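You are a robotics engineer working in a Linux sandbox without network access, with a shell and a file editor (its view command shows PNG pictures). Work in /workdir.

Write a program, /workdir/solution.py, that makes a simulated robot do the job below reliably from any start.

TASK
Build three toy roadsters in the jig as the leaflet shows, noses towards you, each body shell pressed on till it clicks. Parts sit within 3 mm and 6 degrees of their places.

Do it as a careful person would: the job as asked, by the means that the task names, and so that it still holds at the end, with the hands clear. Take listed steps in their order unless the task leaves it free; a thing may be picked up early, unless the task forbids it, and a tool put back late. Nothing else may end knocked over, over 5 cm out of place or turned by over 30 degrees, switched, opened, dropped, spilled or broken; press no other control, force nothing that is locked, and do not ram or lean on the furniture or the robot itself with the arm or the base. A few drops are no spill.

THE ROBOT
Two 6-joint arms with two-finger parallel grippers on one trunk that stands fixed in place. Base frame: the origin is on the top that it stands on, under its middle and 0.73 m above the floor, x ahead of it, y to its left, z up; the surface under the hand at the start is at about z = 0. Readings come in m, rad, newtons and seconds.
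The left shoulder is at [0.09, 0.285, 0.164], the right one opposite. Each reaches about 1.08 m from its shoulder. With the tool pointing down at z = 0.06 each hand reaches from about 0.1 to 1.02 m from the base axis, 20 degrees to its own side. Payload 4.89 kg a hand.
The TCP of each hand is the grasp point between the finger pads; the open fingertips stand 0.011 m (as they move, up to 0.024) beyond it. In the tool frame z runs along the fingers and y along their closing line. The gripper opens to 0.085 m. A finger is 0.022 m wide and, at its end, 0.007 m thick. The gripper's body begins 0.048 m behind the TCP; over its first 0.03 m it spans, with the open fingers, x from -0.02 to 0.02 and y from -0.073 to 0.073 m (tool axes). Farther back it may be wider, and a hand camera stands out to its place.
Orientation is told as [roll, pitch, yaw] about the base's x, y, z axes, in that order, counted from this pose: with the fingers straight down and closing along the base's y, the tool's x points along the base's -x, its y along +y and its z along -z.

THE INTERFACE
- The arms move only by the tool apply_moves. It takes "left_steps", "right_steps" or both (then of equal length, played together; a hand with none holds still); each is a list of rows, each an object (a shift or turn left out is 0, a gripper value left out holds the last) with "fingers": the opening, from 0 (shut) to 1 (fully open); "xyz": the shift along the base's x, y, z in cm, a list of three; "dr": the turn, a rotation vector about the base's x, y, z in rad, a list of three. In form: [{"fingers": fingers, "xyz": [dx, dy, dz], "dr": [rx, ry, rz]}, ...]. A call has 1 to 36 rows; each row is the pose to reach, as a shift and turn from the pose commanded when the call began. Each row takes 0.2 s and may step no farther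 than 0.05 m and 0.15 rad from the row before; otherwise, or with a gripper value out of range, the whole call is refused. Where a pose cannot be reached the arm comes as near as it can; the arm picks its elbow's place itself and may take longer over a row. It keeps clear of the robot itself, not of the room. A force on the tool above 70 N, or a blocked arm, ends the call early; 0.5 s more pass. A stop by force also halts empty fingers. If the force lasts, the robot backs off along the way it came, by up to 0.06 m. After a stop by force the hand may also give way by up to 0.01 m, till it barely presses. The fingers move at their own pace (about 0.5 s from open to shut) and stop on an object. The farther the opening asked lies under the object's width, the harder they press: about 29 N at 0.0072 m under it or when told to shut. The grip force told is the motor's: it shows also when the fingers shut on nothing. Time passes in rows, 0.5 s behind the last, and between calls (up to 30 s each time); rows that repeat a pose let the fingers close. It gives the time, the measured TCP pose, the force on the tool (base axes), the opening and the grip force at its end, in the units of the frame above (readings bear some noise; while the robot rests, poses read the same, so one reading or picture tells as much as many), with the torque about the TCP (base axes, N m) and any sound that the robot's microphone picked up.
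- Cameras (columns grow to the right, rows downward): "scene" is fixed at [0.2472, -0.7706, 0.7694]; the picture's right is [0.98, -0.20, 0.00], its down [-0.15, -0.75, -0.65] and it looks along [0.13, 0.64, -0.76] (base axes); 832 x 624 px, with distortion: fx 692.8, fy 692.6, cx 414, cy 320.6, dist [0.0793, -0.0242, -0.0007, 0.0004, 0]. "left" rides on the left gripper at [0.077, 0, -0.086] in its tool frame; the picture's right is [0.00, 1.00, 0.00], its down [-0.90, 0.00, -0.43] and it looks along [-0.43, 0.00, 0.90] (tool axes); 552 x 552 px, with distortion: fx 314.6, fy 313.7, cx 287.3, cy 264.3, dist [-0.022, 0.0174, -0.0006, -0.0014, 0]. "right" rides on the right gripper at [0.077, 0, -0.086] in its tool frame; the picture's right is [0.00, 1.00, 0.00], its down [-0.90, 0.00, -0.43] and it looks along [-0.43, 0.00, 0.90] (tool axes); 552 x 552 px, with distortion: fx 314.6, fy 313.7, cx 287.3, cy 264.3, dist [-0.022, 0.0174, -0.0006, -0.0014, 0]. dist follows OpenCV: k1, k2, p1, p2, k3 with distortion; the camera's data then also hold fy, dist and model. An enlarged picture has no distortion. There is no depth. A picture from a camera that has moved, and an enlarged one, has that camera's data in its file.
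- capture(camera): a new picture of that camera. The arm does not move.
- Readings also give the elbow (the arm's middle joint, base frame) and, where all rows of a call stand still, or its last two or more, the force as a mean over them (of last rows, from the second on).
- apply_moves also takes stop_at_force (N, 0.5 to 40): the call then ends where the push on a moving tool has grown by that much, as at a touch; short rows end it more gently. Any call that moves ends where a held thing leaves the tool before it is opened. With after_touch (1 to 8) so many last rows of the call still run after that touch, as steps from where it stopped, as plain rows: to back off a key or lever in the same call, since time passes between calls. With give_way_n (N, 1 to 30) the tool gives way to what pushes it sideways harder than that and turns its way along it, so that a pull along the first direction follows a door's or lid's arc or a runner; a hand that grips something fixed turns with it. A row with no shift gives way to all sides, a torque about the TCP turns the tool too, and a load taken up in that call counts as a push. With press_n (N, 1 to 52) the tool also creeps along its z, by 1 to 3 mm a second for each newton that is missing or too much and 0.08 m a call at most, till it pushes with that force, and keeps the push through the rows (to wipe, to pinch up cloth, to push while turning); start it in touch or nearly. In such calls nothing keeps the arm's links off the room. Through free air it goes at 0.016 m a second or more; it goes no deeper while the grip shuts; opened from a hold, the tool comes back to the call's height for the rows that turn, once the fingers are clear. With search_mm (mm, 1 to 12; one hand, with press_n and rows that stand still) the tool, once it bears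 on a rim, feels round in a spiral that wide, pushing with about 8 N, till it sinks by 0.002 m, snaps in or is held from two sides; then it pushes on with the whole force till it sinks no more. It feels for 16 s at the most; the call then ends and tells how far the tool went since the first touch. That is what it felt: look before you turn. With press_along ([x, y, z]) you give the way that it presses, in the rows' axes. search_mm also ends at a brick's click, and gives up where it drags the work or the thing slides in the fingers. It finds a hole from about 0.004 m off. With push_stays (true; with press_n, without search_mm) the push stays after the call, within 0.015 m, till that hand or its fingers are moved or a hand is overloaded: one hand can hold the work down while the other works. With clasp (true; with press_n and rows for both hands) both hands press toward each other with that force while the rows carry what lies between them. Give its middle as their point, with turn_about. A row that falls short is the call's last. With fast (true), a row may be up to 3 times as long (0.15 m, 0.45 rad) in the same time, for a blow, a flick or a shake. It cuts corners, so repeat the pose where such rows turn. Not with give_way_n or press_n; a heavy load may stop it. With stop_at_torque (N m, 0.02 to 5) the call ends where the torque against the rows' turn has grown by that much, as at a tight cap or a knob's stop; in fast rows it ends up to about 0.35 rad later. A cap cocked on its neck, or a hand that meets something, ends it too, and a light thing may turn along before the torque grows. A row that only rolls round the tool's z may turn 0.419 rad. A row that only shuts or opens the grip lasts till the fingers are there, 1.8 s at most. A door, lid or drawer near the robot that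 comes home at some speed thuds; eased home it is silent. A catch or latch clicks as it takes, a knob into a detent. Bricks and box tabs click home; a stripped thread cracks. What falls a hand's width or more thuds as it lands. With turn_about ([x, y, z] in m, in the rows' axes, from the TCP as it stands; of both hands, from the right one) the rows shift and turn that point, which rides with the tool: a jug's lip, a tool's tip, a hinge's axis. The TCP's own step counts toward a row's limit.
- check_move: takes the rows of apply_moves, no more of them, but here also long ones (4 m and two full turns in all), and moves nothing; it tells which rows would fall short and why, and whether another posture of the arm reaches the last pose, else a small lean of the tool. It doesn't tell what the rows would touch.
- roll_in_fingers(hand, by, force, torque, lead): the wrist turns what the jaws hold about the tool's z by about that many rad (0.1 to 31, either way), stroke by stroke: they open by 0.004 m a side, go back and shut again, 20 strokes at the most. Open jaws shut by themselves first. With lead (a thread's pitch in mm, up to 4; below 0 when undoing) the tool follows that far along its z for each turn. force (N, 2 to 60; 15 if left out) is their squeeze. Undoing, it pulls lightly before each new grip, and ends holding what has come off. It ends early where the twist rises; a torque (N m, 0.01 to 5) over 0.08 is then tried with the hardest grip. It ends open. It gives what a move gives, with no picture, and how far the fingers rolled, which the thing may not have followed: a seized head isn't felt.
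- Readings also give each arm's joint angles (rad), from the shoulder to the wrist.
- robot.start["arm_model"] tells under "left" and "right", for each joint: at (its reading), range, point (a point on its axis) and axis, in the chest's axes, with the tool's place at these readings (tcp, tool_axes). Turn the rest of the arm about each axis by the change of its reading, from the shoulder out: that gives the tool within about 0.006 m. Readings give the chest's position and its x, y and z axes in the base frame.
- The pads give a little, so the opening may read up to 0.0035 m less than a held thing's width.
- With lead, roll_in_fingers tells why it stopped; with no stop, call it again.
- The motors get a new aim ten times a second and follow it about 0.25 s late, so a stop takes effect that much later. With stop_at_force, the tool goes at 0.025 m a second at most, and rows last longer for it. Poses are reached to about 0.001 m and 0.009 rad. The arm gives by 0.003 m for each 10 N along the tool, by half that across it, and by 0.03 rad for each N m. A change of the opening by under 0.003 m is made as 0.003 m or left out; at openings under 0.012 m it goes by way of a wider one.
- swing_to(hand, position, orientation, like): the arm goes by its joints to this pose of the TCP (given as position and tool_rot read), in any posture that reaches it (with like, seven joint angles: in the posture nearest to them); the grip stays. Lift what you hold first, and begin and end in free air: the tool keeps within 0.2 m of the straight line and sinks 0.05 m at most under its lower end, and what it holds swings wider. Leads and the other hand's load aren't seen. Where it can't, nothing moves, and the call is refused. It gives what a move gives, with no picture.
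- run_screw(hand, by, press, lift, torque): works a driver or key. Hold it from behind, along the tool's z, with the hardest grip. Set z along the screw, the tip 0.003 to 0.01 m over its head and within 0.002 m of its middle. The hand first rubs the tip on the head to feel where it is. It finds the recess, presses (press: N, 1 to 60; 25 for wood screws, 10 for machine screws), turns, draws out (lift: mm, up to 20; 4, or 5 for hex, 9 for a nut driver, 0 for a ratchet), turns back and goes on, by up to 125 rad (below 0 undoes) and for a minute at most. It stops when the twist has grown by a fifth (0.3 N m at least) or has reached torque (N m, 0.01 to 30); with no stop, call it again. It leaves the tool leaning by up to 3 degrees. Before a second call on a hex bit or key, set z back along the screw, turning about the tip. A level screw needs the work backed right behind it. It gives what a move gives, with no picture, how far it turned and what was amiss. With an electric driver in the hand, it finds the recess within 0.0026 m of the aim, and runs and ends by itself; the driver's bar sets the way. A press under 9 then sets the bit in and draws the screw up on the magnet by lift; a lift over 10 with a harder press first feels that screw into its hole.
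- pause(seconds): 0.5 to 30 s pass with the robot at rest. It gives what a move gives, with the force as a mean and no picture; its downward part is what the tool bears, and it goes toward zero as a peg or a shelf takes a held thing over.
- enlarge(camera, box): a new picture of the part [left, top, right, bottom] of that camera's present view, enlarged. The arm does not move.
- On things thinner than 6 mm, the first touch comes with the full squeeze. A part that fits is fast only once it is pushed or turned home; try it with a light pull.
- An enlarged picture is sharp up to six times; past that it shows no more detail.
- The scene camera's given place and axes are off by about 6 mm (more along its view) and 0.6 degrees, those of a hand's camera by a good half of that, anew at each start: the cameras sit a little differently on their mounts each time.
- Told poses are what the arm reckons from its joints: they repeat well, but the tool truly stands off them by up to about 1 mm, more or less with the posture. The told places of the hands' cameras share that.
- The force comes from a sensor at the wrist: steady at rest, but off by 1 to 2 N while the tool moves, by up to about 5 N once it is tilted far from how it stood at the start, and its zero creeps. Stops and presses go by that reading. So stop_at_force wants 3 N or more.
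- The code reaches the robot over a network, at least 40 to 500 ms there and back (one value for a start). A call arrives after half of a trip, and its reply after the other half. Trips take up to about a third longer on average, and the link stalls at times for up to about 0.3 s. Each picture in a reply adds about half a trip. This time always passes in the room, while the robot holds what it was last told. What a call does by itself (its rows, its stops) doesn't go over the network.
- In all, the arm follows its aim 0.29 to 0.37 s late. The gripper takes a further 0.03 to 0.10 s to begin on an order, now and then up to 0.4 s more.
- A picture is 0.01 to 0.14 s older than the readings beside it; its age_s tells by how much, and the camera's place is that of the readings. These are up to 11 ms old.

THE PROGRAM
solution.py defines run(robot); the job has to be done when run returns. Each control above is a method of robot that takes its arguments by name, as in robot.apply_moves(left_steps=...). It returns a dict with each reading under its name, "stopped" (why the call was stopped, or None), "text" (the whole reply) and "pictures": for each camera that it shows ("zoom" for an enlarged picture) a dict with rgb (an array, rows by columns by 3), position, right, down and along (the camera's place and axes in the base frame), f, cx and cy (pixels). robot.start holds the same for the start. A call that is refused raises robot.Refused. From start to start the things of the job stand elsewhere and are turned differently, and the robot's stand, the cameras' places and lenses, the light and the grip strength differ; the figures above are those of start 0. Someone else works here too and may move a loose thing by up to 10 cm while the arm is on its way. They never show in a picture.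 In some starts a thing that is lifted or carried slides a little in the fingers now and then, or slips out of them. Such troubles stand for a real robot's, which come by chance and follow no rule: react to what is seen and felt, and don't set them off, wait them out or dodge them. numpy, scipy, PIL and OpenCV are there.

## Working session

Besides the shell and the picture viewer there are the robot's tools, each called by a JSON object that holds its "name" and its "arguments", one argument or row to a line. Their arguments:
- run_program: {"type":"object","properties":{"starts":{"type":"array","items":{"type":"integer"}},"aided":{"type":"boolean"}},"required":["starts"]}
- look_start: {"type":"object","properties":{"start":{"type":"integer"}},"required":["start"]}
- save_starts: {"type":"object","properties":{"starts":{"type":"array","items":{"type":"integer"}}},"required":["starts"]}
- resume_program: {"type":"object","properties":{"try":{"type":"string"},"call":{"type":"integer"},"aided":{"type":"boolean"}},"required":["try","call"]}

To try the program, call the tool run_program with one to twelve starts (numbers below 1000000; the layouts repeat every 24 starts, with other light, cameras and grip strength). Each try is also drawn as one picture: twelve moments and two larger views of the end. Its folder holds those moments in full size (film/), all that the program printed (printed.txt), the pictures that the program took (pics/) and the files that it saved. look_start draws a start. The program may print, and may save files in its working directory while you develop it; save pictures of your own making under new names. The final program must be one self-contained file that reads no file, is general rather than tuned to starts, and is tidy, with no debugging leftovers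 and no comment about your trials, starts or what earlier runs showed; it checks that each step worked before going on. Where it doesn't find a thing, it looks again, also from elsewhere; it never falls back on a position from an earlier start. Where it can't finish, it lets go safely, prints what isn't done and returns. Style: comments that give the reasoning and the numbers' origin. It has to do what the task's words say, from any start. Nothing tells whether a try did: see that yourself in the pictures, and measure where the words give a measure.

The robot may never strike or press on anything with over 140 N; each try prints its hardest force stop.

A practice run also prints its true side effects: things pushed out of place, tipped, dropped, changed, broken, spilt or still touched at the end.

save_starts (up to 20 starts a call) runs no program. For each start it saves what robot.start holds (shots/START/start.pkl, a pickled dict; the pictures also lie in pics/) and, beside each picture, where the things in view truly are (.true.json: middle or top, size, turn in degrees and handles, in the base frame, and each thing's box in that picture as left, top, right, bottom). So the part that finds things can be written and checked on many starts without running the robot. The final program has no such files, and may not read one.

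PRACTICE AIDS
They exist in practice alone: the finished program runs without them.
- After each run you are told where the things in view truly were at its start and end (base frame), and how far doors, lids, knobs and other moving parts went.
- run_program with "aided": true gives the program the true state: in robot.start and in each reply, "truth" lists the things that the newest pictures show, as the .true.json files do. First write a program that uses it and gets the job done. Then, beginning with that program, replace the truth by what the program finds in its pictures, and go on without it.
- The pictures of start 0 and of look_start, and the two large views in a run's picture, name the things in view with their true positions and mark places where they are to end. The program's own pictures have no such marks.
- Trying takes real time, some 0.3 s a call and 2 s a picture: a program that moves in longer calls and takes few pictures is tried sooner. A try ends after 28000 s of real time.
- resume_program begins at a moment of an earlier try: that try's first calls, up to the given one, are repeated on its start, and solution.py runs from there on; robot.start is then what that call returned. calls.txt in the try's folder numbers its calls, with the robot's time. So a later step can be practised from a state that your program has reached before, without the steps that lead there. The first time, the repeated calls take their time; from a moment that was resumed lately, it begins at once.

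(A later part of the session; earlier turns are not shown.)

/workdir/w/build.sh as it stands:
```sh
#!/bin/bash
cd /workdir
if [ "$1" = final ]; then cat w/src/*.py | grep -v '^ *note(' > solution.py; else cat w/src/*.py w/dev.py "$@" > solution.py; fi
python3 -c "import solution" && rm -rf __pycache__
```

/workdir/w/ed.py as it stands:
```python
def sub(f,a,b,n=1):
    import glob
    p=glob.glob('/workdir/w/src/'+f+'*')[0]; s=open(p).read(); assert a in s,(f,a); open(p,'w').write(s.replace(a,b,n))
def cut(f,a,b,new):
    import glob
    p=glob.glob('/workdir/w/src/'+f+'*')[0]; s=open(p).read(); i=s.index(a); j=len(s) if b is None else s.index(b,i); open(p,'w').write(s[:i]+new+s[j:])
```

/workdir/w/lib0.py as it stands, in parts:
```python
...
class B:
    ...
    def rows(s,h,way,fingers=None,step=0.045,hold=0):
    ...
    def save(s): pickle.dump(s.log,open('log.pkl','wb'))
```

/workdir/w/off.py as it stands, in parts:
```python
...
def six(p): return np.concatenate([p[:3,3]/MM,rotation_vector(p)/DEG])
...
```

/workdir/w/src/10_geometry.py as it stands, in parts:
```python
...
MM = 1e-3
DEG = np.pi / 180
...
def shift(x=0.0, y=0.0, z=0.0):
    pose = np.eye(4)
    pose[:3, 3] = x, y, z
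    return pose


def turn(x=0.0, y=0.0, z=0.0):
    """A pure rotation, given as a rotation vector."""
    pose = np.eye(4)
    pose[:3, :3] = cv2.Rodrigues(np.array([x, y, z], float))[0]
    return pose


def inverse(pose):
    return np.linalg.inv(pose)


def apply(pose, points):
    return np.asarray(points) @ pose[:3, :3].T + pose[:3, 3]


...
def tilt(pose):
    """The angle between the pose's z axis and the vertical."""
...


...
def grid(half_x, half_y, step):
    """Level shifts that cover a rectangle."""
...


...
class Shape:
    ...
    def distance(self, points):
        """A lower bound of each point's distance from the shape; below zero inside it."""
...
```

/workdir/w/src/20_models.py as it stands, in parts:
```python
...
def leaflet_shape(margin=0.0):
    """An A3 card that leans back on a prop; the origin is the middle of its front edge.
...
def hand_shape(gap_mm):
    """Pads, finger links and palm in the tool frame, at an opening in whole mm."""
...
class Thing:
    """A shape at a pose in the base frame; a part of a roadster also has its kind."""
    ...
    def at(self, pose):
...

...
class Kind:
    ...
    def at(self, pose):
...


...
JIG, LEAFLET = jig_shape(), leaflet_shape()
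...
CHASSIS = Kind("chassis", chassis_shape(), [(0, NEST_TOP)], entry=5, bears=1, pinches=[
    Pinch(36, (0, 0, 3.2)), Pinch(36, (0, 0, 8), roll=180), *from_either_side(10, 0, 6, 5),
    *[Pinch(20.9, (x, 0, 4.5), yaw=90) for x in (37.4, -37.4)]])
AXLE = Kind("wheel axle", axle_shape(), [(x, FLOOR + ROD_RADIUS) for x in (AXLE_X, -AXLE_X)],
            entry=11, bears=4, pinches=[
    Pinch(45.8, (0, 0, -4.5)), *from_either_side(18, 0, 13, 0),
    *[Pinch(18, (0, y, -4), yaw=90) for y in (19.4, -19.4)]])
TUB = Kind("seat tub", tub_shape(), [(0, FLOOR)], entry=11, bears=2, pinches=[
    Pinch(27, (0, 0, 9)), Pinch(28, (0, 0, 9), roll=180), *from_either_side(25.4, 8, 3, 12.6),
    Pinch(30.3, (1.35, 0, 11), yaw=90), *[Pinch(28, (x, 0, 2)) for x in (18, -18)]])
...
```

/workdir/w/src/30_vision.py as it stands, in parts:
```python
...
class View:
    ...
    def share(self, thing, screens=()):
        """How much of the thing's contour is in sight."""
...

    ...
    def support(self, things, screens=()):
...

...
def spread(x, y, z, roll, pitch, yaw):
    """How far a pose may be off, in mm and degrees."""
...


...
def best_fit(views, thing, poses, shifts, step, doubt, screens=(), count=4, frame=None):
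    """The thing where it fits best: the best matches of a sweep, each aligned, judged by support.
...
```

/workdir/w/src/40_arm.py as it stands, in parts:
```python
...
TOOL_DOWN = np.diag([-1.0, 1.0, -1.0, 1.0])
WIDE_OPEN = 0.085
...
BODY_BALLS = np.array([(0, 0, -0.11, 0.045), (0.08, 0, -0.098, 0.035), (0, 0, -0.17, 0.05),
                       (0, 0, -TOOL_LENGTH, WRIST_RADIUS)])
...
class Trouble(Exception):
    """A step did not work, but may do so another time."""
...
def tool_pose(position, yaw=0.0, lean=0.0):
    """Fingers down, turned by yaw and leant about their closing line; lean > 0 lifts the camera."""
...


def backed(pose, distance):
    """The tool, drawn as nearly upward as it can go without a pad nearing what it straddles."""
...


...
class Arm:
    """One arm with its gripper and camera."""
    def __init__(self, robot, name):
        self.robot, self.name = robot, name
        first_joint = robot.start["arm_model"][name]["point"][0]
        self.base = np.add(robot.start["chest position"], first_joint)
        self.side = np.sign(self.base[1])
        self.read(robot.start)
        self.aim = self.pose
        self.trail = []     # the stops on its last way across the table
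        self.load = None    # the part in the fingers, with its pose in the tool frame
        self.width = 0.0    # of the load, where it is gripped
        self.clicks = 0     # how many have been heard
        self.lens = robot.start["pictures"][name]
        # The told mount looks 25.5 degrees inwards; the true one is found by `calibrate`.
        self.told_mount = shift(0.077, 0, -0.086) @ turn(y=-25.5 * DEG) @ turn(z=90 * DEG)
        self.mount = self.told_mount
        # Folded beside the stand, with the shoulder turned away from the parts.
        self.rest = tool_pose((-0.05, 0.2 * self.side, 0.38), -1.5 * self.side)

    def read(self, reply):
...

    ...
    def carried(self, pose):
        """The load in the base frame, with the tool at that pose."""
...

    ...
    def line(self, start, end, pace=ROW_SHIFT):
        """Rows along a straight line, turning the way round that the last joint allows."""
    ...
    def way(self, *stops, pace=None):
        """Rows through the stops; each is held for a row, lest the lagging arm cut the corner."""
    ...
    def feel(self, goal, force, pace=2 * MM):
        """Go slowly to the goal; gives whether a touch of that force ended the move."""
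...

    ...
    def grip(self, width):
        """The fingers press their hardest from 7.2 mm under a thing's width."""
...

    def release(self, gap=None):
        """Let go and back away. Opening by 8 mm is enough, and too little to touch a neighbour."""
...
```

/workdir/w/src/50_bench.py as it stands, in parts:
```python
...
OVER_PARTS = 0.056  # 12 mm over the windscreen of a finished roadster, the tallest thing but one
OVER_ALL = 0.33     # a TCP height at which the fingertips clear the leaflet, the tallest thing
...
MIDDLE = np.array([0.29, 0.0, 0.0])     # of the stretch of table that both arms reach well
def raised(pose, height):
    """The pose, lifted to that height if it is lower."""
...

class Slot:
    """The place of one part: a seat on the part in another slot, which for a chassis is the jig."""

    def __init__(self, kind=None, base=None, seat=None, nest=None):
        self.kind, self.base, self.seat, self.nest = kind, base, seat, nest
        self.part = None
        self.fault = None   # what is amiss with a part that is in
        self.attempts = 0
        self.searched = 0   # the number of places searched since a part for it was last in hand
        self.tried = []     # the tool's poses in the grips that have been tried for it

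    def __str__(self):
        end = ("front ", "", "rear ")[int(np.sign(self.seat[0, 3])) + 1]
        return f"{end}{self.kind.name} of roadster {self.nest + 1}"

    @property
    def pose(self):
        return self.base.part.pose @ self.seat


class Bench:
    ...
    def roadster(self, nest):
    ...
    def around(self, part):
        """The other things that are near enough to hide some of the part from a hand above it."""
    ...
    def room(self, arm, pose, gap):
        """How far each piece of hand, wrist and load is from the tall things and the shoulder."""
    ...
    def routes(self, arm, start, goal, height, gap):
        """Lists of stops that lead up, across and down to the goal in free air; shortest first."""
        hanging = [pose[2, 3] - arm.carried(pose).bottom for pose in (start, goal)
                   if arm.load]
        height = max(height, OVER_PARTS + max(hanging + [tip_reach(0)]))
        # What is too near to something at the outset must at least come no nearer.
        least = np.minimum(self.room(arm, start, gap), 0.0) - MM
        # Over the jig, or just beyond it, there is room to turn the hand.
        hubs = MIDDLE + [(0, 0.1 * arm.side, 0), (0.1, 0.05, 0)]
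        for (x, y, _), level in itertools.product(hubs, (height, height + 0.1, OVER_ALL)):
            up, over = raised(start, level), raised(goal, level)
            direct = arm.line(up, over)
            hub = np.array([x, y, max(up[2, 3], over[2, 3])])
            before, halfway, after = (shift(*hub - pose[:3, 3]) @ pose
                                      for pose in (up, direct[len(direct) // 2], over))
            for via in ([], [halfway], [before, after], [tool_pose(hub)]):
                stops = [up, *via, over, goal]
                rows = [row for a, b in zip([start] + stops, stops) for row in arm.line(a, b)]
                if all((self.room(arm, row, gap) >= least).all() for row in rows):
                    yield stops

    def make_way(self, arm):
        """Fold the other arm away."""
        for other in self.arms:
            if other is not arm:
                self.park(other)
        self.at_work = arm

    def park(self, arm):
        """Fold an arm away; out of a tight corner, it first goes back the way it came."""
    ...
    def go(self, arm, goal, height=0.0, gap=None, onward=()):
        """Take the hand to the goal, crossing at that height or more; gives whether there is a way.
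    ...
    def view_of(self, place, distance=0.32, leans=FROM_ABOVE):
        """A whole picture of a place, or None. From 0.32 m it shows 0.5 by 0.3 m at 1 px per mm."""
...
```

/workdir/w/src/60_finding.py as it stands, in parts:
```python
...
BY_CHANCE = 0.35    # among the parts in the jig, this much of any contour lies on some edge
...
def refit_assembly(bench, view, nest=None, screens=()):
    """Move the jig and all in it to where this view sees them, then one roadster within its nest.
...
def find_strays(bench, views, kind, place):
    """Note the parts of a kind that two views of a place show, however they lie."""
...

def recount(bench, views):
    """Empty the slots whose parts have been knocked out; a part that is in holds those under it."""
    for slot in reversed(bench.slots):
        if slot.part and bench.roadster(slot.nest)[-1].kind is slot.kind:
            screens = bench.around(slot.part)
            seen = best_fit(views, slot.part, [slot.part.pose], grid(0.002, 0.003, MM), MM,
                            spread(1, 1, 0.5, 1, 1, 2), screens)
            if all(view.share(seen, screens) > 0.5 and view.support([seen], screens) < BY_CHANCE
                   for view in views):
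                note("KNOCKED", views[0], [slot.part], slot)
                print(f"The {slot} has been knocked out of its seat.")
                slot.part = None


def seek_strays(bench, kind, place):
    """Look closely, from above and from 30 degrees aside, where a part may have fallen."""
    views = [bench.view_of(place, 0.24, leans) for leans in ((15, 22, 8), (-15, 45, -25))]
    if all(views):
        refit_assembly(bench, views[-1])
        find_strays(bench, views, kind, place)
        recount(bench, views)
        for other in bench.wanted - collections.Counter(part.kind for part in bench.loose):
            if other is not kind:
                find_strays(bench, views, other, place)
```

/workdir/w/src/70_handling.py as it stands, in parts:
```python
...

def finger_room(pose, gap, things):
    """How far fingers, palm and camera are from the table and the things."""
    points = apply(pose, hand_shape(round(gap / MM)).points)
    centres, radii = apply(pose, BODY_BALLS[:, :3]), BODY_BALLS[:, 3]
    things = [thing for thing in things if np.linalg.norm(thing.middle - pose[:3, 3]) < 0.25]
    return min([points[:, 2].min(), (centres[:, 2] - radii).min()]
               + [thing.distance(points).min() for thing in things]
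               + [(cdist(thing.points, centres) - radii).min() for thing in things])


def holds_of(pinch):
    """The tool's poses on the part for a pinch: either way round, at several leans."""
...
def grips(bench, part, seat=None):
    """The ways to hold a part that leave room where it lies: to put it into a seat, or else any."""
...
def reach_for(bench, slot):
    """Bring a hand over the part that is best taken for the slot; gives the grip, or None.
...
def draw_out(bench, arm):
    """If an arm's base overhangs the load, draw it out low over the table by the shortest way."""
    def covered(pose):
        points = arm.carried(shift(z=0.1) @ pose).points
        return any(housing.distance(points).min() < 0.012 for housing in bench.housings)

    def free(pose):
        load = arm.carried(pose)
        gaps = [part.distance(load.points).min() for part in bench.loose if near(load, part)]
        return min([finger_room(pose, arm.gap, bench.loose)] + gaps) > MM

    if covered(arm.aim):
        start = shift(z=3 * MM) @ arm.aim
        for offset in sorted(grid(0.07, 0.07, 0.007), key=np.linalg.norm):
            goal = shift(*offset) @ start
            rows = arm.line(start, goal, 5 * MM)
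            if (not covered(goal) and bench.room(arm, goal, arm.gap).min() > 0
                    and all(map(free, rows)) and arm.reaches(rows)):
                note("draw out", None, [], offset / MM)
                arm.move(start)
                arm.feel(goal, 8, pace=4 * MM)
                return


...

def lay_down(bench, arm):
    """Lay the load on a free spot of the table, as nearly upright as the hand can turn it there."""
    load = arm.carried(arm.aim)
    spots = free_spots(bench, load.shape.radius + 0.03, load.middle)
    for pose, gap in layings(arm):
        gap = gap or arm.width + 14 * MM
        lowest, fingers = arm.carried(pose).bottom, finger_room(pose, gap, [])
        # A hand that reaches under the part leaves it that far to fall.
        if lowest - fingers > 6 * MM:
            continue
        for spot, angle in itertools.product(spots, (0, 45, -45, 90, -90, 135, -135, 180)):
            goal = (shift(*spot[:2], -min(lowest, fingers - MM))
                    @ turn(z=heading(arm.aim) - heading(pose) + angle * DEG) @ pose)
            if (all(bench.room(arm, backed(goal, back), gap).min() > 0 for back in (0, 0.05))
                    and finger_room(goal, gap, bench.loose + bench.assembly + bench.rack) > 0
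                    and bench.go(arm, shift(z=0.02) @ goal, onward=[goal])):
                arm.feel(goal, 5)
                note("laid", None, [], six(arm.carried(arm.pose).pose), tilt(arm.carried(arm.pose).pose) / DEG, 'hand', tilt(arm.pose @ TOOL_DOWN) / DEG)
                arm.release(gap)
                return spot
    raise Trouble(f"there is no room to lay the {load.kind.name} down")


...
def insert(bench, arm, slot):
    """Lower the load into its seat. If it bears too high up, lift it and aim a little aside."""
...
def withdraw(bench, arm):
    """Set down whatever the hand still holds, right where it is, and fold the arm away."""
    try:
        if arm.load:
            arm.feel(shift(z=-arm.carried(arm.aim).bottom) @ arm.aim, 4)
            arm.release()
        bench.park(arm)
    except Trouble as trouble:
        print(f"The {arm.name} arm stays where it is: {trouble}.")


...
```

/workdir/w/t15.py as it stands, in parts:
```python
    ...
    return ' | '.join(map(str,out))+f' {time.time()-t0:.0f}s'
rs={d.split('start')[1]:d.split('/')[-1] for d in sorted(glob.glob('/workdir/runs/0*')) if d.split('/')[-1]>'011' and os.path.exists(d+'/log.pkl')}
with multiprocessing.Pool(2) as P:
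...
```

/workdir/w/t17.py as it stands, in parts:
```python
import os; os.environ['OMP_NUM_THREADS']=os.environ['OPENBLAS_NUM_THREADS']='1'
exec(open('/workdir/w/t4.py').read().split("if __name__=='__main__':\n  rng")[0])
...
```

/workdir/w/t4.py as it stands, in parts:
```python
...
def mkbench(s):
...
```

```bash
cd /workdir; sed -n 1,40p w/t4.py
```

```text
exec(open('/workdir/w/off.py').read().split("if __name")[0])
def truth(s):
    out=[]
    for c in ('scene','left','right'):
        for t in json.load(open(f'/workdir/shots/{s}/pics/000_{c}.true.json'))['things']:
            if not any(np.allclose(t['centre'],u['centre']) for u in out): out.append(t)
    return out
class Rb: pass
def mkbench(s):
    r=Rb(); r.start=pickle.load(open(f'/workdir/shots/{s}/start.pkl','rb')); b=Bench(r)
    for t in truth(s):
        p=shift(*t['centre'][:2])@turn(z=(t['yaw']+90)*DEG)
        if 'leaflet' in t['name']: b.fixtures.append(Thing(leaflet_shape(8),p@shift(-.0965)))
        for k in KINDS:
            if k.name in t['name']: b.loose.append(k.at(shift(z=.013*(k is AXLE))@p))
    return b
if __name__=='__main__':
  rng=np.random.default_rng(0); C=collections.Counter(); t=time.time()
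  for s in range(24):
    b=mkbench(s); line=[]
    for p in b.loose:
        if p.kind is AXLE: continue
        home=p.pose
        for trial in range(2):
            if trial:
                a=rng.uniform(0,7); p.pose=shift(*rng.uniform(.05,.1)*np.array([np.cos(a),np.sin(a)]))@home
                if any(o.distance(apply(p.pose,p.shape.points)).min()<.004 for o in b.loose+b.fixtures if o is not p): continue
            g=min(grips(b,p,p.kind.pinches[:1],shift(.28,0,.016)),key=lambda g:g.cost,default=None); way='direct'
            if not g: g=min(grips(b,p,p.kind.pinches),key=lambda g:g.cost,default=None); way='interim' if g else 'NONE'
            C[trial,way]+=1
            if way!='direct' or g.cost>5: line.append(f'{"moved " if trial else ""}{p.kind.name[-4:]}{p.pose[:2,3]} {heading(p.pose)/DEG:.0f} {way} {g and round(g.cost,1)}')
        p.pose=home
    if line: print(s,'; '.join(line))
  print(C,time.time()-t)
```

```bash
cd /workdir; head -12 w/off.py; cat > w/t21.py <<'E'
exec(open('/workdir/w/t4.py').read().split("if __name__=='__main__':\n  rng")[0])
def tool_of(run,n,arm):
    j=json.load(open(f'/workdir/runs/{run}/pics/{n:03d}_zoom.json')); c=np.eye(4)
    c[:3,:3]=Rotation.from_matrix(np.column_stack([j['right'],j['down'],j['along']])).as_matrix(); c[:3,3]=j['position']
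    return c@inverse(arm.told_mount)
b=mkbench(62%24); arm=b.arms[0]; start=tool_of('020_start62',285,arm); arm.aim=start
arm.load=TUB.at(inverse(start)@shift(.223,-.493,0)@turn(z=20*DEG)); arm.gap=.027
goal=shift(.282,.058,.0168)@inverse(arm.load.pose); over=shift(z=OVER_PARTS-arm.carried(goal).bottom)@goal
stops=next(b.routes(arm,start,over,0,.027)); rows=arm.way(*stops); print(len(rows),[s[:3,3] for s in stops])
for r in rows[::3]: print(np.round(r[:3,3]/MM), round(tilt(r@TOOL_DOWN)/DEG), round(arm.carried(r).bottom/MM))
print('65')
b=mkbench(65%24); arm=b.arms[1]; start=tool_of('020_start65',108,arm); arm.aim=start
print(six(start@TOOL_DOWN))
arm.load=CHASSIS.at(inverse(start)@shift(.13,.281,0)@turn(z=3*DEG)); arm.gap=.036
for a in b.arms:
  a.load=arm.load
  goal=shift(.282,.158,.014)@inverse(arm.load.pose); over=shift(z=OVER_PARTS-arm.carried(goal).bottom)@goal
  for p in (start,raised(start,.085),over): print(a.name,np.round(b.room(a,p,.036)/MM)[:10], np.round(b.room(a,p,.036).min()/MM))
E
python3 w/t21.py
```

```text
import pickle,sys,time,glob,json
for f in sorted(glob.glob('/workdir/w/src/*.py')): exec(compile(open(f).read(),f,'exec'))
sys.path.insert(0,'/workdir/w'); from mont import mont
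from PIL import Image
np.set_printoptions(suppress=True,precision=2,linewidth=200)
TOLD=shift(.077,0,-.086)@turn(y=-25.5*DEG)@turn(z=np.pi/2)
KIND={k.name:k for k in (CHASSIS,AXLE,TUB,SHELL)}
def six(p): return np.concatenate([p[:3,3]/MM,rotation_vector(p)/DEG])
def note(*a): pass
def rundir(r): return sorted(glob.glob(f'/workdir/runs/{r}'))[0]
class Run:
    def __init__(s,r):
52 [array([ 0.24, -0.49,  0.09]), array([ 0.29, -0.1 ,  0.09]), array([0.3 , 0.06, 0.09]), array([0.3 , 0.06, 0.09])]
[ 237. -489.   53.] 40 19
[ 237. -489.   91.] 40 56
[ 245. -433.   91.] 34 52
[ 252. -378.   91.] 29 48
[ 260. -322.   91.] 23 45
[ 267. -267.   91.] 17 43
[ 275. -211.   91.] 11 40
[ 282. -156.   91.] 6 39
[ 290. -100.   91.] 0 36
[291. -86.  91.] 3 37
[291. -66.  91.] 9 40
[292. -45.  91.] 14 41
[293. -25.  91.] 19 44
[294.  -5.  91.] 24 46
[295.  16.  91.] 30 49
[296.  36.  91.] 35 52
[297.  57.  91.] 40 56
[297.  57.  91.] 40 56
65
[150.83 280.5   25.07  -1.63  57.15   2.84]
right [48. 12. 93. 15. 18. 68. 82. 82. 15. 51.] 12.0
right [ 48.  12.  93.  75.  18.  68. 104. 142.  15.  51.] 12.0
right [167. 157. 147.  71. 173. 154.  92. -30. 139. 175.] -30.0
left [48.  8. 93. 15. 18. 68. 90. 87. 15. 51.] 8.0
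left [48. 12. 93. 75. 18. 42. 90. 87. 14. 17.] -4.0
left [167. 157. 147.  71. 173. 154. 149. 132. 139. 175.] 71.0
```

```bash
cd /workdir; python3 - <<'E'
import json,glob,numpy as np
for s in (63,68,69):
    print(s, end=': ')
    for f in sorted(glob.glob(f'runs/020_start{s}/pics/*_zoom.json'))[13:42]:
        j=json.load(open(f)); print(f[-13:-10], [round(v*1000) for v in j['position']], round(j['f']), end=' | ')
    print()
E
```

```text
63: 062 [440, 298, 317] 312 | 066 [158, 155, 196] 790 | 071 [160, 155, 126] 682 | 074 [224, -118, 183] 682 | 080 [224, -118, 188] 714 | 086 [158, 242, 182] 776 | 098 [246, 240, 317] 312 | 102 [245, 240, 237] 312 | 105 [126, 242, 210] 312 | 111 [104, 171, 184] 765 | 116 [104, 170, 114] 688 | 119 [205, -30, 170] 688 | 125 [205, -31, 177] 637 | 128 [295, 366, 166] 748 | 133 [296, 364, 95] 786 | 139 [381, 58, 151] 710 | 145 [382, 58, 160] 573 | 150 [392, 195, 185] 1216 | 155 [395, 194, 116] 1239 | 158 [236, -118, 168] 942 | 164 [235, -118, 172] 635 | 167 [393, 163, 185] 1216 | 171 [394, 164, 117] 1248 | 175 [172, -118, 169] 953 | 180 [171, -118, 174] 639 | 183 [392, 131, 185] 1216 | 188 [394, 131, 116] 1239 | 191 [236, -30, 168] 947 | 196 [237, -30, 173] 635 | 
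68: 062 [440, 302, 321] 312 | 069 [231, 299, 182] 739 | 081 [312, 330, 322] 312 | 085 [308, 330, 242] 312 | 088 [428, 330, 206] 312 | 092 [234, 227, 196] 745 | 096 [235, 228, 126] 653 | 100 [228, -18, 182] 653 | 105 [227, -19, 189] 696 | 111 [96, 233, 183] 762 | 115 [95, 234, 112] 688 | 119 [205, 70, 168] 688 | 124 [205, 71, 175] 635 | 128 [345, 410, 184] 745 | 132 [343, 407, 112] 693 | 135 [358, 159, 169] 696 | 141 [359, 160, 176] 637 | 146 [469, 255, 186] 1136 | 151 [471, 256, 116] 1204 | 154 [238, -18, 168] 922 | 160 [239, -18, 174] 620 | 163 [488, 193, 185] 1128 | 167 [489, 194, 116] 1196 | 171 [173, -18, 168] 917 | 176 [174, -18, 173] 616 | 179 [497, 163, 186] 1128 | 184 [498, 163, 116] 1204 | 187 [240, 70, 168] 922 | 192 [239, 70, 173] 618 | 
69: 062 [437, 302, 322] 312 | 069 [112, 177, 182] 752 | 073 [114, 179, 112] 661 | 077 [205, -119, 169] 661 | 083 [205, -118, 176] 616 | 086 [181, 252, 183] 745 | 091 [182, 253, 113] 664 | 095 [206, -30, 170] 664 | 100 [205, -31, 176] 616 | 104 [288, 353, 165] 729 | 108 [288, 354, 96] 754 | 115 [382, 57, 152] 699 | 121 [381, 57, 159] 556 | 126 [295, 59, 323] 312 | 130 [293, 60, 243] 312 | 133 [171, 60, 213] 312 | 137 [206, 57, 197] 776 | 141 [205, 59, 127] 693 | 144 [205, 58, 169] 693 | 150 [205, 57, 177] 639 | 153 [391, 260, 184] 1092 | 158 [391, 260, 116] 1195 | 161 [236, -117, 168] 912 | 166 [236, -118, 174] 612 | 170 [377, 232, 186] 1093 | 174 [375, 232, 116] 1195 | 177 [171, -117, 168] 912 | 183 [170, -117, 174] 614 | 186 [360, 205, 186] 1099 | 
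```

```bash
cd /workdir; python3 - <<'E'
from PIL import Image
fs=[(63,86),(63,102),(68,69),(68,85),(69,108),(69,115),(69,121),(69,137)]
W=400
im=Image.new('RGB',(W*4,W*2))
for i,(s,f) in enumerate(fs):
    im.paste(Image.open(f'runs/020_start{s}/pics/{f:03d}_zoom.png').convert('RGB').resize((W,W)),((i%4)*W,(i//4)*W))
im.save('/workdir/w/a.png')
E
```

```text
(no output)
```

View /workdir/w/a.png

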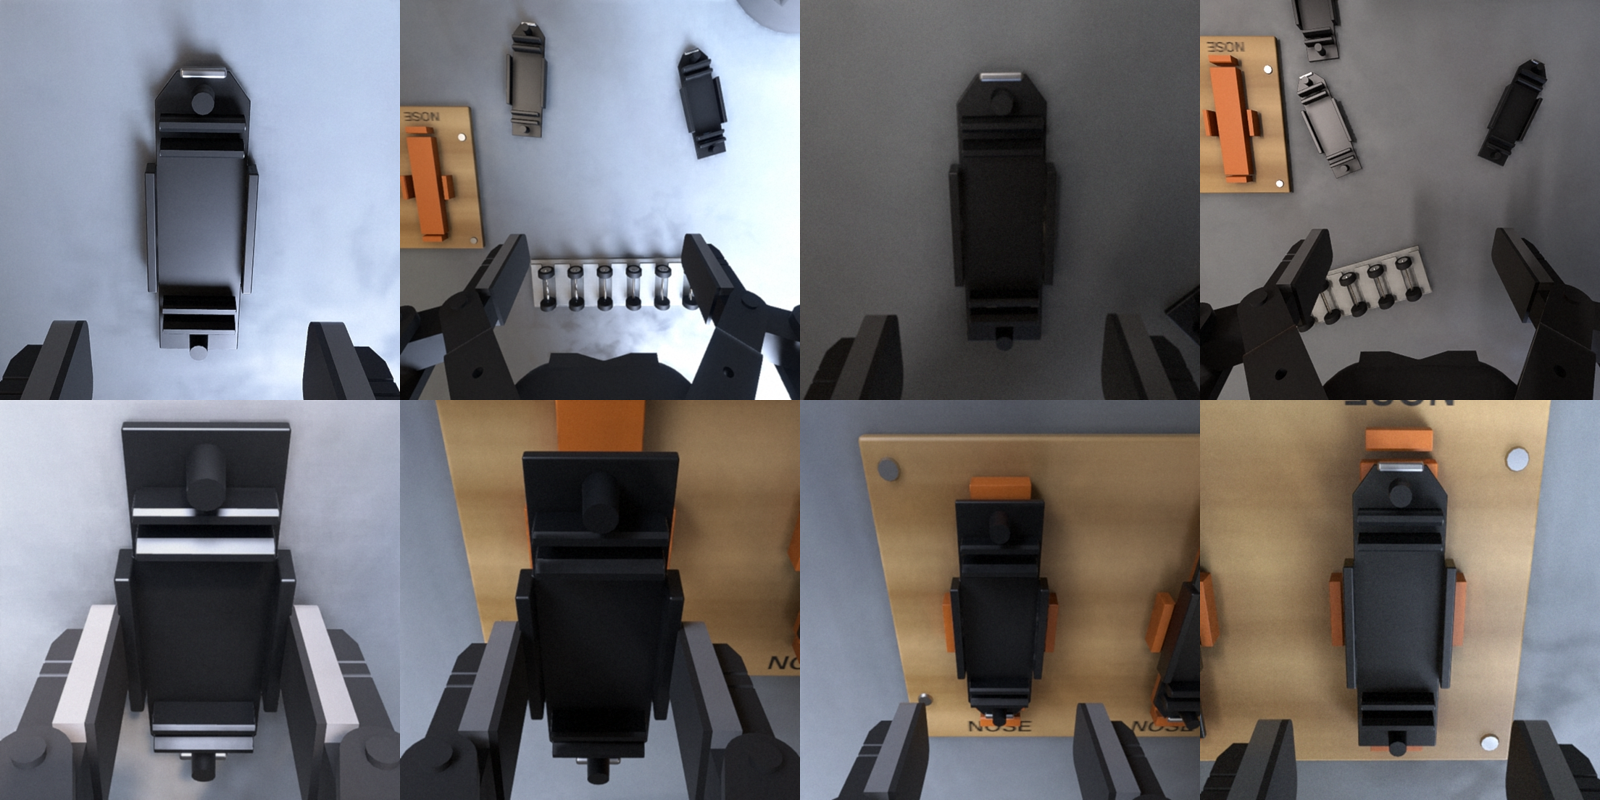

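```bash
cd /workdir; cat > w/e2.py <<'E'
import sys; sys.path.insert(0,'/workdir/w')
from ed import sub,cut
FR='''def finger_room(pose, gap, things):
    """How far fingers, palm and camera are from the table and the things."""
    points = apply(pose, hand_shape(round(gap / MM)).points)
    centres, radii = apply(pose, BODY_BALLS[:, :3]), BODY_BALLS[:, 3]
    things = [thing for thing in things if np.linalg.norm(thing.middle - pose[:3, 3]) < 0.25]
    return min([points[:, 2].min(), (centres[:, 2] - radii).min()]
               + [thing.distance(points).min() for thing in things]
               + [(cdist(thing.points, centres) - radii).min() for thing in things])


'''
sub('70',FR,'')
sub('50','class Slot:',FR+'''def clear_of_parts(arm, pose):
    """The pose, lifted if need be till the hand, open or shut, and its load pass over all parts."""
    lowest = [finger_room(pose, gap, []) for gap in (0, WIDE_OPEN)]
    if arm.load:
        lowest.append(arm.carried(pose).bottom)
    return shift(z=max(OVER_PARTS - min(lowest), 0.0)) @ pose


class Slot:''')
cut('50','        hanging = [pose[2, 3]','    def make_way','''        def rows_through(stops):
            return [row for a, b in zip(stops, stops[1:]) for row in arm.line(a, b)]

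        height = max(height, *(clear_of_parts(arm, shift(z=-pose[2, 3]) @ pose)[2, 3]
                               for pose in (start, goal)))
        # What is too near to something at the outset must at least come no nearer.
        least = np.minimum(self.room(arm, start, gap), 0.0) - MM
        # Over the jig, or just beyond it, there is room to turn the hand.
        hubs = MIDDLE + [(0, 0.1 * arm.side, 0), (0.1, 0.05, 0)]
        for (x, y, _), level in itertools.product(hubs, (height, height + 0.1, OVER_ALL)):
            up, over = raised(start, level), raised(goal, level)
            direct = arm.line(up, over)
            hub = np.array([x, y, max(up[2, 3], over[2, 3])])
            before, halfway, after = (shift(*hub - pose[:3, 3]) @ pose
                                      for pose in (up, direct[len(direct) // 2], over))
            for via in ([], [halfway], [before, after], [tool_pose(hub)]):
                across = [up, *via, over]
                # A load that is tipped on the way may hang lower than it does at either end.
                sag = max((clear_of_parts(arm, row) - row)[2, 3] for row in rows_through(across))
                stops = [shift(z=sag) @ stop for stop in across] + [goal]
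                if all((self.room(arm, row, gap) >= least).all()
                       for row in rows_through([start] + stops)):
                    yield stops

''')
sub('70','''    """If an arm's base overhangs the load, draw it out low over the table by the shortest way."""
    def covered(pose):
        points = arm.carried(shift(z=0.1) @ pose).points
        return any(housing.distance(points).min() < 0.012 for housing in bench.housings)
''','''    """If an arm's base or shoulder overhangs the load, first draw it out low over the table."""
    def covered(pose):
        lifted = clear_of_parts(arm, pose)
        points = arm.carried(lifted).points
        return (bench.room(arm, lifted, arm.gap).min() < 0
                or any(housing.distance(points).min() < 0.012 for housing in bench.housings))
''')
sub('70','''def lay_down(bench, arm):
    """Lay the load on a free spot of the table, as nearly upright as the hand can turn it there."""
''','''def set_down(arm):
    """Lower the load till it bears on whatever is right under it, and let go."""
    arm.feel(shift(z=-arm.carried(arm.aim).bottom) @ arm.aim, 4)
    arm.release()


def lay_down(bench, arm):
    """Lay the load on a free spot of the table, as nearly upright as the hand can turn it there.

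    Gives the spot. With no way to any, the load is left where it is, for another grip.
    """
''')
sub('70','''    raise Trouble(f"there is no room to lay the {load.kind.name} down")
''','''    note("NOLAY", None, [], six(load.pose))
    set_down(arm)
    return load.middle * (1, 1, 0)
''')
sub('70','''            arm.feel(shift(z=-arm.carried(arm.aim).bottom) @ arm.aim, 4)
            arm.release()
''','''            set_down(arm)
''')
cut('60','def recount(bench, views):',None,'''def recount(bench, views):
    """Empty the slots whose parts have been knocked out, and give them.

    Only the top part of each roadster is checked: while it is in, so are those under it.
    """
    emptied = []
    for slot in reversed(bench.slots):
        if slot.part and bench.roadster(slot.nest)[-1].kind is slot.kind:
            screens = bench.around(slot.part)
            seen = best_fit(views, slot.part, [slot.part.pose], grid(0.002, 0.003, MM), MM,
                            spread(1, 1, 0.5, 1, 1, 2), screens)
            if all(view.share(seen, screens) > 0.5 and view.support([seen], screens) < BY_CHANCE
                   for view in views):
                note("KNOCKED", views[0], [slot.part], slot)
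                slot.part = None
                emptied.append(slot)
    return emptied


def seek_strays(bench, kind, place):
    """Look closely, from above and from 30 degrees aside, where a part may have fallen."""
    views = [bench.view_of(place, 0.24, leans) for leans in ((15, 22, 8), (-15, 45, -25))]
    if all(views):
        refit_assembly(bench, views[-1])
        find_strays(bench, views, kind, place)
        emptied = recount(bench, views)
        for other in bench.wanted - collections.Counter(part.kind for part in bench.loose):
            if other is not kind:
                find_strays(bench, views, other, place)
        if emptied:
            raise Trouble(f"the {emptied[-1]} has been knocked out of its seat")
''')
E
python3 w/e2.py; w/build.sh; cat > w/t22.py <<'E'
import os; os.environ['OMP_NUM_THREADS']=os.environ['OPENBLAS_NUM_THREADS']='1'
exec(open('/workdir/w/t4.py').read().split("if __name__=='__main__':\n  rng")[0])
import multiprocessing
LOW=[]
def fmove(self,*stops,gap=None):
    rows=self.way(*stops)
    for a,r in zip([self.aim]+rows,rows):
        if np.linalg.norm((r-a)[:2,3])>2*MM and self.watch:
            LOW.append(min([finger_room(r,self.gap,[])]+([self.carried(r).bottom] if self.load else [])))
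    self.aim=self.pose=stops[-1]
    if gap: self.gap=gap
def ffeel(self,goal,*a,**k): self.aim=self.pose=goal
def frel(self,gap=None): self.load=None; self.gap=gap or self.width+8*MM; self.aim=self.pose=backed(self.aim,.05)
Arm.move=fmove; Arm.feel=ffeel; Arm.reaches=lambda s,p:True; Arm.release=frel; Arm.watch=True
NOTES=[]
def note(tag,*a): NOTES.append(tag)
def attempt(b,slot,p):
    """returns list of events"""
    ev=[]
    for k in range(4):
        b.loose=[p]+b.others
        keep=[(o,o.kind) for o in b.others]
        for o in b.others: o.kind=None
        g=reach_for(b,slot)
        for o,kd in keep: o.kind=kd
        if not g: return ev+['NOGRIP']
        arm=g.arm; arm.aim=arm.pose=p.pose@g.hold; slot.tried.append(arm.aim); arm.gap=arm.width=g.pinch.width
        arm.load=p.kind.at(inverse(g.hold)); b.loose=list(b.others); NOTES.clear(); draw_out(b,arm)
        if 'draw out' in NOTES: ev.append('draw')
        if g.pinch is p.kind.pinches[0]:
            goal=slot.pose@g.hold; over=shift(z=OVER_PARTS-arm.carried(goal).bottom)@goal
            if finger_room(goal,arm.gap,b.assembly)<-.8*MM: ev.append('fingers')
            elif b.go(arm,over,onward=[goal]):
                arm.aim=goal; arm.release()
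                try: 
                    home=arm.aim; b.park(arm); arm.aim=arm.pose=home
                except Trouble: ev.append('NOPARK')
                return ev+['ok']
            else: ev.append('noway')
        load=arm.load; lay_down(b,arm); ev.append('NOLAY' if 'NOLAY' in NOTES else 'laid')
        p=p.at(backed(arm.aim,-.05)@load.pose); p.pose[2,3]-=p.bottom
    return ev+['FAIL']
def one(s):
    rng=np.random.default_rng(s+SEED); b=mkbench(s); out=[]
    if s==2: b.fixtures.append(Thing(leaflet_shape(8),shift(.4245,-.3846)@turn(z=7.3*DEG)))
    b.root.part=Thing(JIG,shift(.282,JY[s],0)); parts=list(b.loose); b.rack=[p.at(p.pose) for p in parts if p.kind is AXLE]
    for a in b.arms: a.aim=a.pose=a.rest
    for p in parts:
        b.others=[o for o in parts if o is not p]
        for trial in range(1 if p.kind is AXLE else 3+N):
            q=p.at(p.pose)
            if trial>2:
                a=rng.uniform(0,7); q.pose=shift(*rng.uniform(.05,.1)*np.array([np.cos(a),np.sin(a)]))@p.pose
                if any(o.distance(apply(q.pose,q.shape.points)*(1,1,0)+(0,0,.003)).min()<.004 for o in b.others+b.fixtures+[b.jig]): continue
            slots=[x for x in b.slots if x.kind is p.kind]; slot=slots[trial%3 if p.kind is not AXLE else rng.integers(6)]
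            for x in b.slots: x.part=None; x.tried=[]
            for x in b.slots[:b.slots.index(slot)]: x.part=x.kind.at(x.pose)
            LOW.clear()
            try: ev=attempt(b,slot,q)
            except Trouble as e:
                ev=['TROUBLE '+str(e)]
                for a in b.arms: a.aim=a.pose=a.rest; a.load=None
            out.append((int(trial>2),' '.join(ev),s,p.kind.name,slot.nest,np.round(six(q.pose)[[0,1,5]]).tolist(),round(min(LOW,default=1)/MM)))
    return out
JY={}
for s in range(24):
    for r in sorted(glob.glob('/workdir/runs/01[5-9]_start*')):
        if int(r.split('start')[1])%24==s and os.path.exists(r+'/log.pkl'):
            e=[e for e in pickle.load(open(r+'/log.pkl','rb')) if e['tag']=='calibrate']
            if e: JY[s]=e[-1]['things'][0][1][1,3]; break
JY.update({12:-.03,13:.02,14:-.03,15:-.03,16:-.03,17:.07,18:-.03,19:.02,20:.07,21:-.03,22:.02,23:-.03})
N=int(sys.argv[1]); SEED=int(sys.argv[2])
if __name__=='__main__':
    with multiprocessing.Pool(2) as P: A=sum(P.map(one,range(24),1),[])
    for k,v in sorted(collections.Counter(a[:2] for a in A).items()): print(k,v)
    print('lowest',min(a[-1] for a in A))
    for a in A:
        if a[1]!=a[1].lower() or (a[0]==0 and 'laid' in a[1]) or a[-1]<54: print(a)
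E
time python3 w/t22.py 3 0
```

```text
(0, 'draw laid ok') 6
(0, 'draw ok') 48
(0, 'laid ok') 1
(0, 'ok') 698
(1, 'NOGRIP') 1
(1, 'draw laid ok') 5
(1, 'draw ok') 20
(1, 'laid ok') 8
(1, 'ok') 226
lowest 56
(0, 'draw laid ok', 16, 'chassis', 0, [152.0, 324.0, 0.0], 56)
(0, 'draw laid ok', 16, 'chassis', 1, [152.0, 324.0, 0.0], 56)
(0, 'draw laid ok', 16, 'chassis', 2, [152.0, 324.0, 0.0], 56)
(0, 'laid ok', 17, 'seat tub', 0, [128.0, -289.0, -7.0], 56)
(0, 'draw laid ok', 20, 'seat tub', 0, [118.0, -301.0, -33.0], 56)
(0, 'draw laid ok', 20, 'seat tub', 1, [118.0, -301.0, -33.0], 56)
(0, 'draw laid ok', 20, 'seat tub', 2, [118.0, -301.0, -33.0], 56)
(1, 'NOGRIP', 21, 'chassis', 1, [134.0, 337.0, 15.0], 1000)
real	1m32.656s
user	2m57.448s
sys	0m0.788s
```

```bash
cd /workdir; time python3 w/t22.py 20 100 | cut -c1-150
```

```text
(0, 'draw laid ok') 6
(0, 'draw ok') 48
(0, 'laid ok') 1
(0, 'ok') 698
(1, 'NOGRIP') 9
(1, 'draw laid ok') 33
(1, 'draw noway NOLAY ok') 1
(1, 'draw ok') 119
(1, 'laid ok') 70
(1, 'ok') 1591
lowest 56
(1, 'draw noway NOLAY ok', 2, 'body shell', 0, [167.0, -320.0, -21.0], 56)
(1, 'NOGRIP', 4, 'chassis', 2, [116.0, 331.0, 14.0], 1000)
(1, 'NOGRIP', 6, 'seat tub', 0, [134.0, -323.0, -6.0], 1000)
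(1, 'NOGRIP', 11, 'seat tub', 1, [101.0, -325.0, 1.0], 1000)
(1, 'NOGRIP', 12, 'body shell', 1, [101.0, -298.0, 12.0], 1000)
(1, 'NOGRIP', 13, 'body shell', 0, [104.0, -305.0, 0.0], 1000)
(1, 'NOGRIP', 13, 'body shell', 0, [103.0, -302.0, 0.0], 1000)
(0, 'draw laid ok', 16, 'chassis', 0, [152.0, 324.0, 0.0], 56)
(0, 'draw laid ok', 16, 'chassis', 1, [152.0, 324.0, 0.0], 56)
(0, 'draw laid ok', 16, 'chassis', 2, [152.0, 324.0, 0.0], 56)
(0, 'laid ok', 17, 'seat tub', 0, [128.0, -289.0, -7.0], 56)
(1, 'NOGRIP', 17, 'seat tub', 1, [136.0, -343.0, -7.0], 1000)
(0, 'draw laid ok', 20, 'seat tub', 0, [118.0, -301.0, -33.0], 56)
(0, 'draw laid ok', 20, 'seat tub', 1, [118.0, -301.0, -33.0], 56)
(0, 'draw laid ok', 20, 'seat tub', 2, [118.0, -301.0, -33.0], 56)
(1, 'NOGRIP', 20, 'seat tub', 0, [39.0, -308.0, -33.0], 1000)
(1, 'NOGRIP', 20, 'seat tub', 2, [62.0, -314.0, -33.0], 1000)
real	5m21.852s
user	10m23.179s
sys	0m4.426s
```

```bash
cd /workdir; cat > w/t23.py <<'E'
import sys; sys.argv=['',0,0]
exec(open('/workdir/w/t22.py').read().split("if __name__=='__main__':\n    with")[0])
for s,k,(x,y,a) in [(4,'chassis',[116,331,14]),(6,'seat tub',[134,-323,-6]),(11,'seat tub',[101,-325,1]),(12,'body shell',[101,-298,12]),(13,'body shell',[104,-305,0]),(17,'seat tub',[136,-343,-7]),(20,'seat tub',[39,-308,-33]),(21,'chassis',[134,337,15])]:
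    b=mkbench(s); b.root.part=Thing(JIG,shift(.282,JY[s],0)); p=KIND[k].at(shift(x*MM,y*MM)@turn(z=a*DEG))
    same=min((o for o in b.loose if o.kind is p.kind),key=lambda o:np.linalg.norm(o.middle-p.middle)); b.loose.remove(same); b.loose.append(p)
    G=list(grips(b,p)); print(s,k,x,y,[a.base for a in b.arms][int(y>0)],len(G),collections.Counter((g.arm.name,p.kind.pinches.index(g.pinch)) for g in G))
E
python3 w/t23.py
```

```text
4 chassis 116 331 [0.06 0.42 0.16] 0 Counter()
6 seat tub 134 -323 [ 0.06 -0.42  0.16] 0 Counter()
11 seat tub 101 -325 [ 0.06 -0.42  0.16] 0 Counter()
12 body shell 101 -298 [ 0.06 -0.42  0.16] 0 Counter()
13 body shell 104 -305 [ 0.06 -0.42  0.16] 0 Counter()
17 seat tub 136 -343 [ 0.06 -0.42  0.16] 0 Counter()
20 seat tub 39 -308 [ 0.06 -0.42  0.16] 1 Counter({('right', 6): 1})
21 chassis 134 337 [0.06 0.42 0.16] 0 Counter()
```

```bash
cd /workdir; w/build.sh; grep -c clear_of_parts solution.py; grep -c sabot solution.py
```

```text
4
0
```

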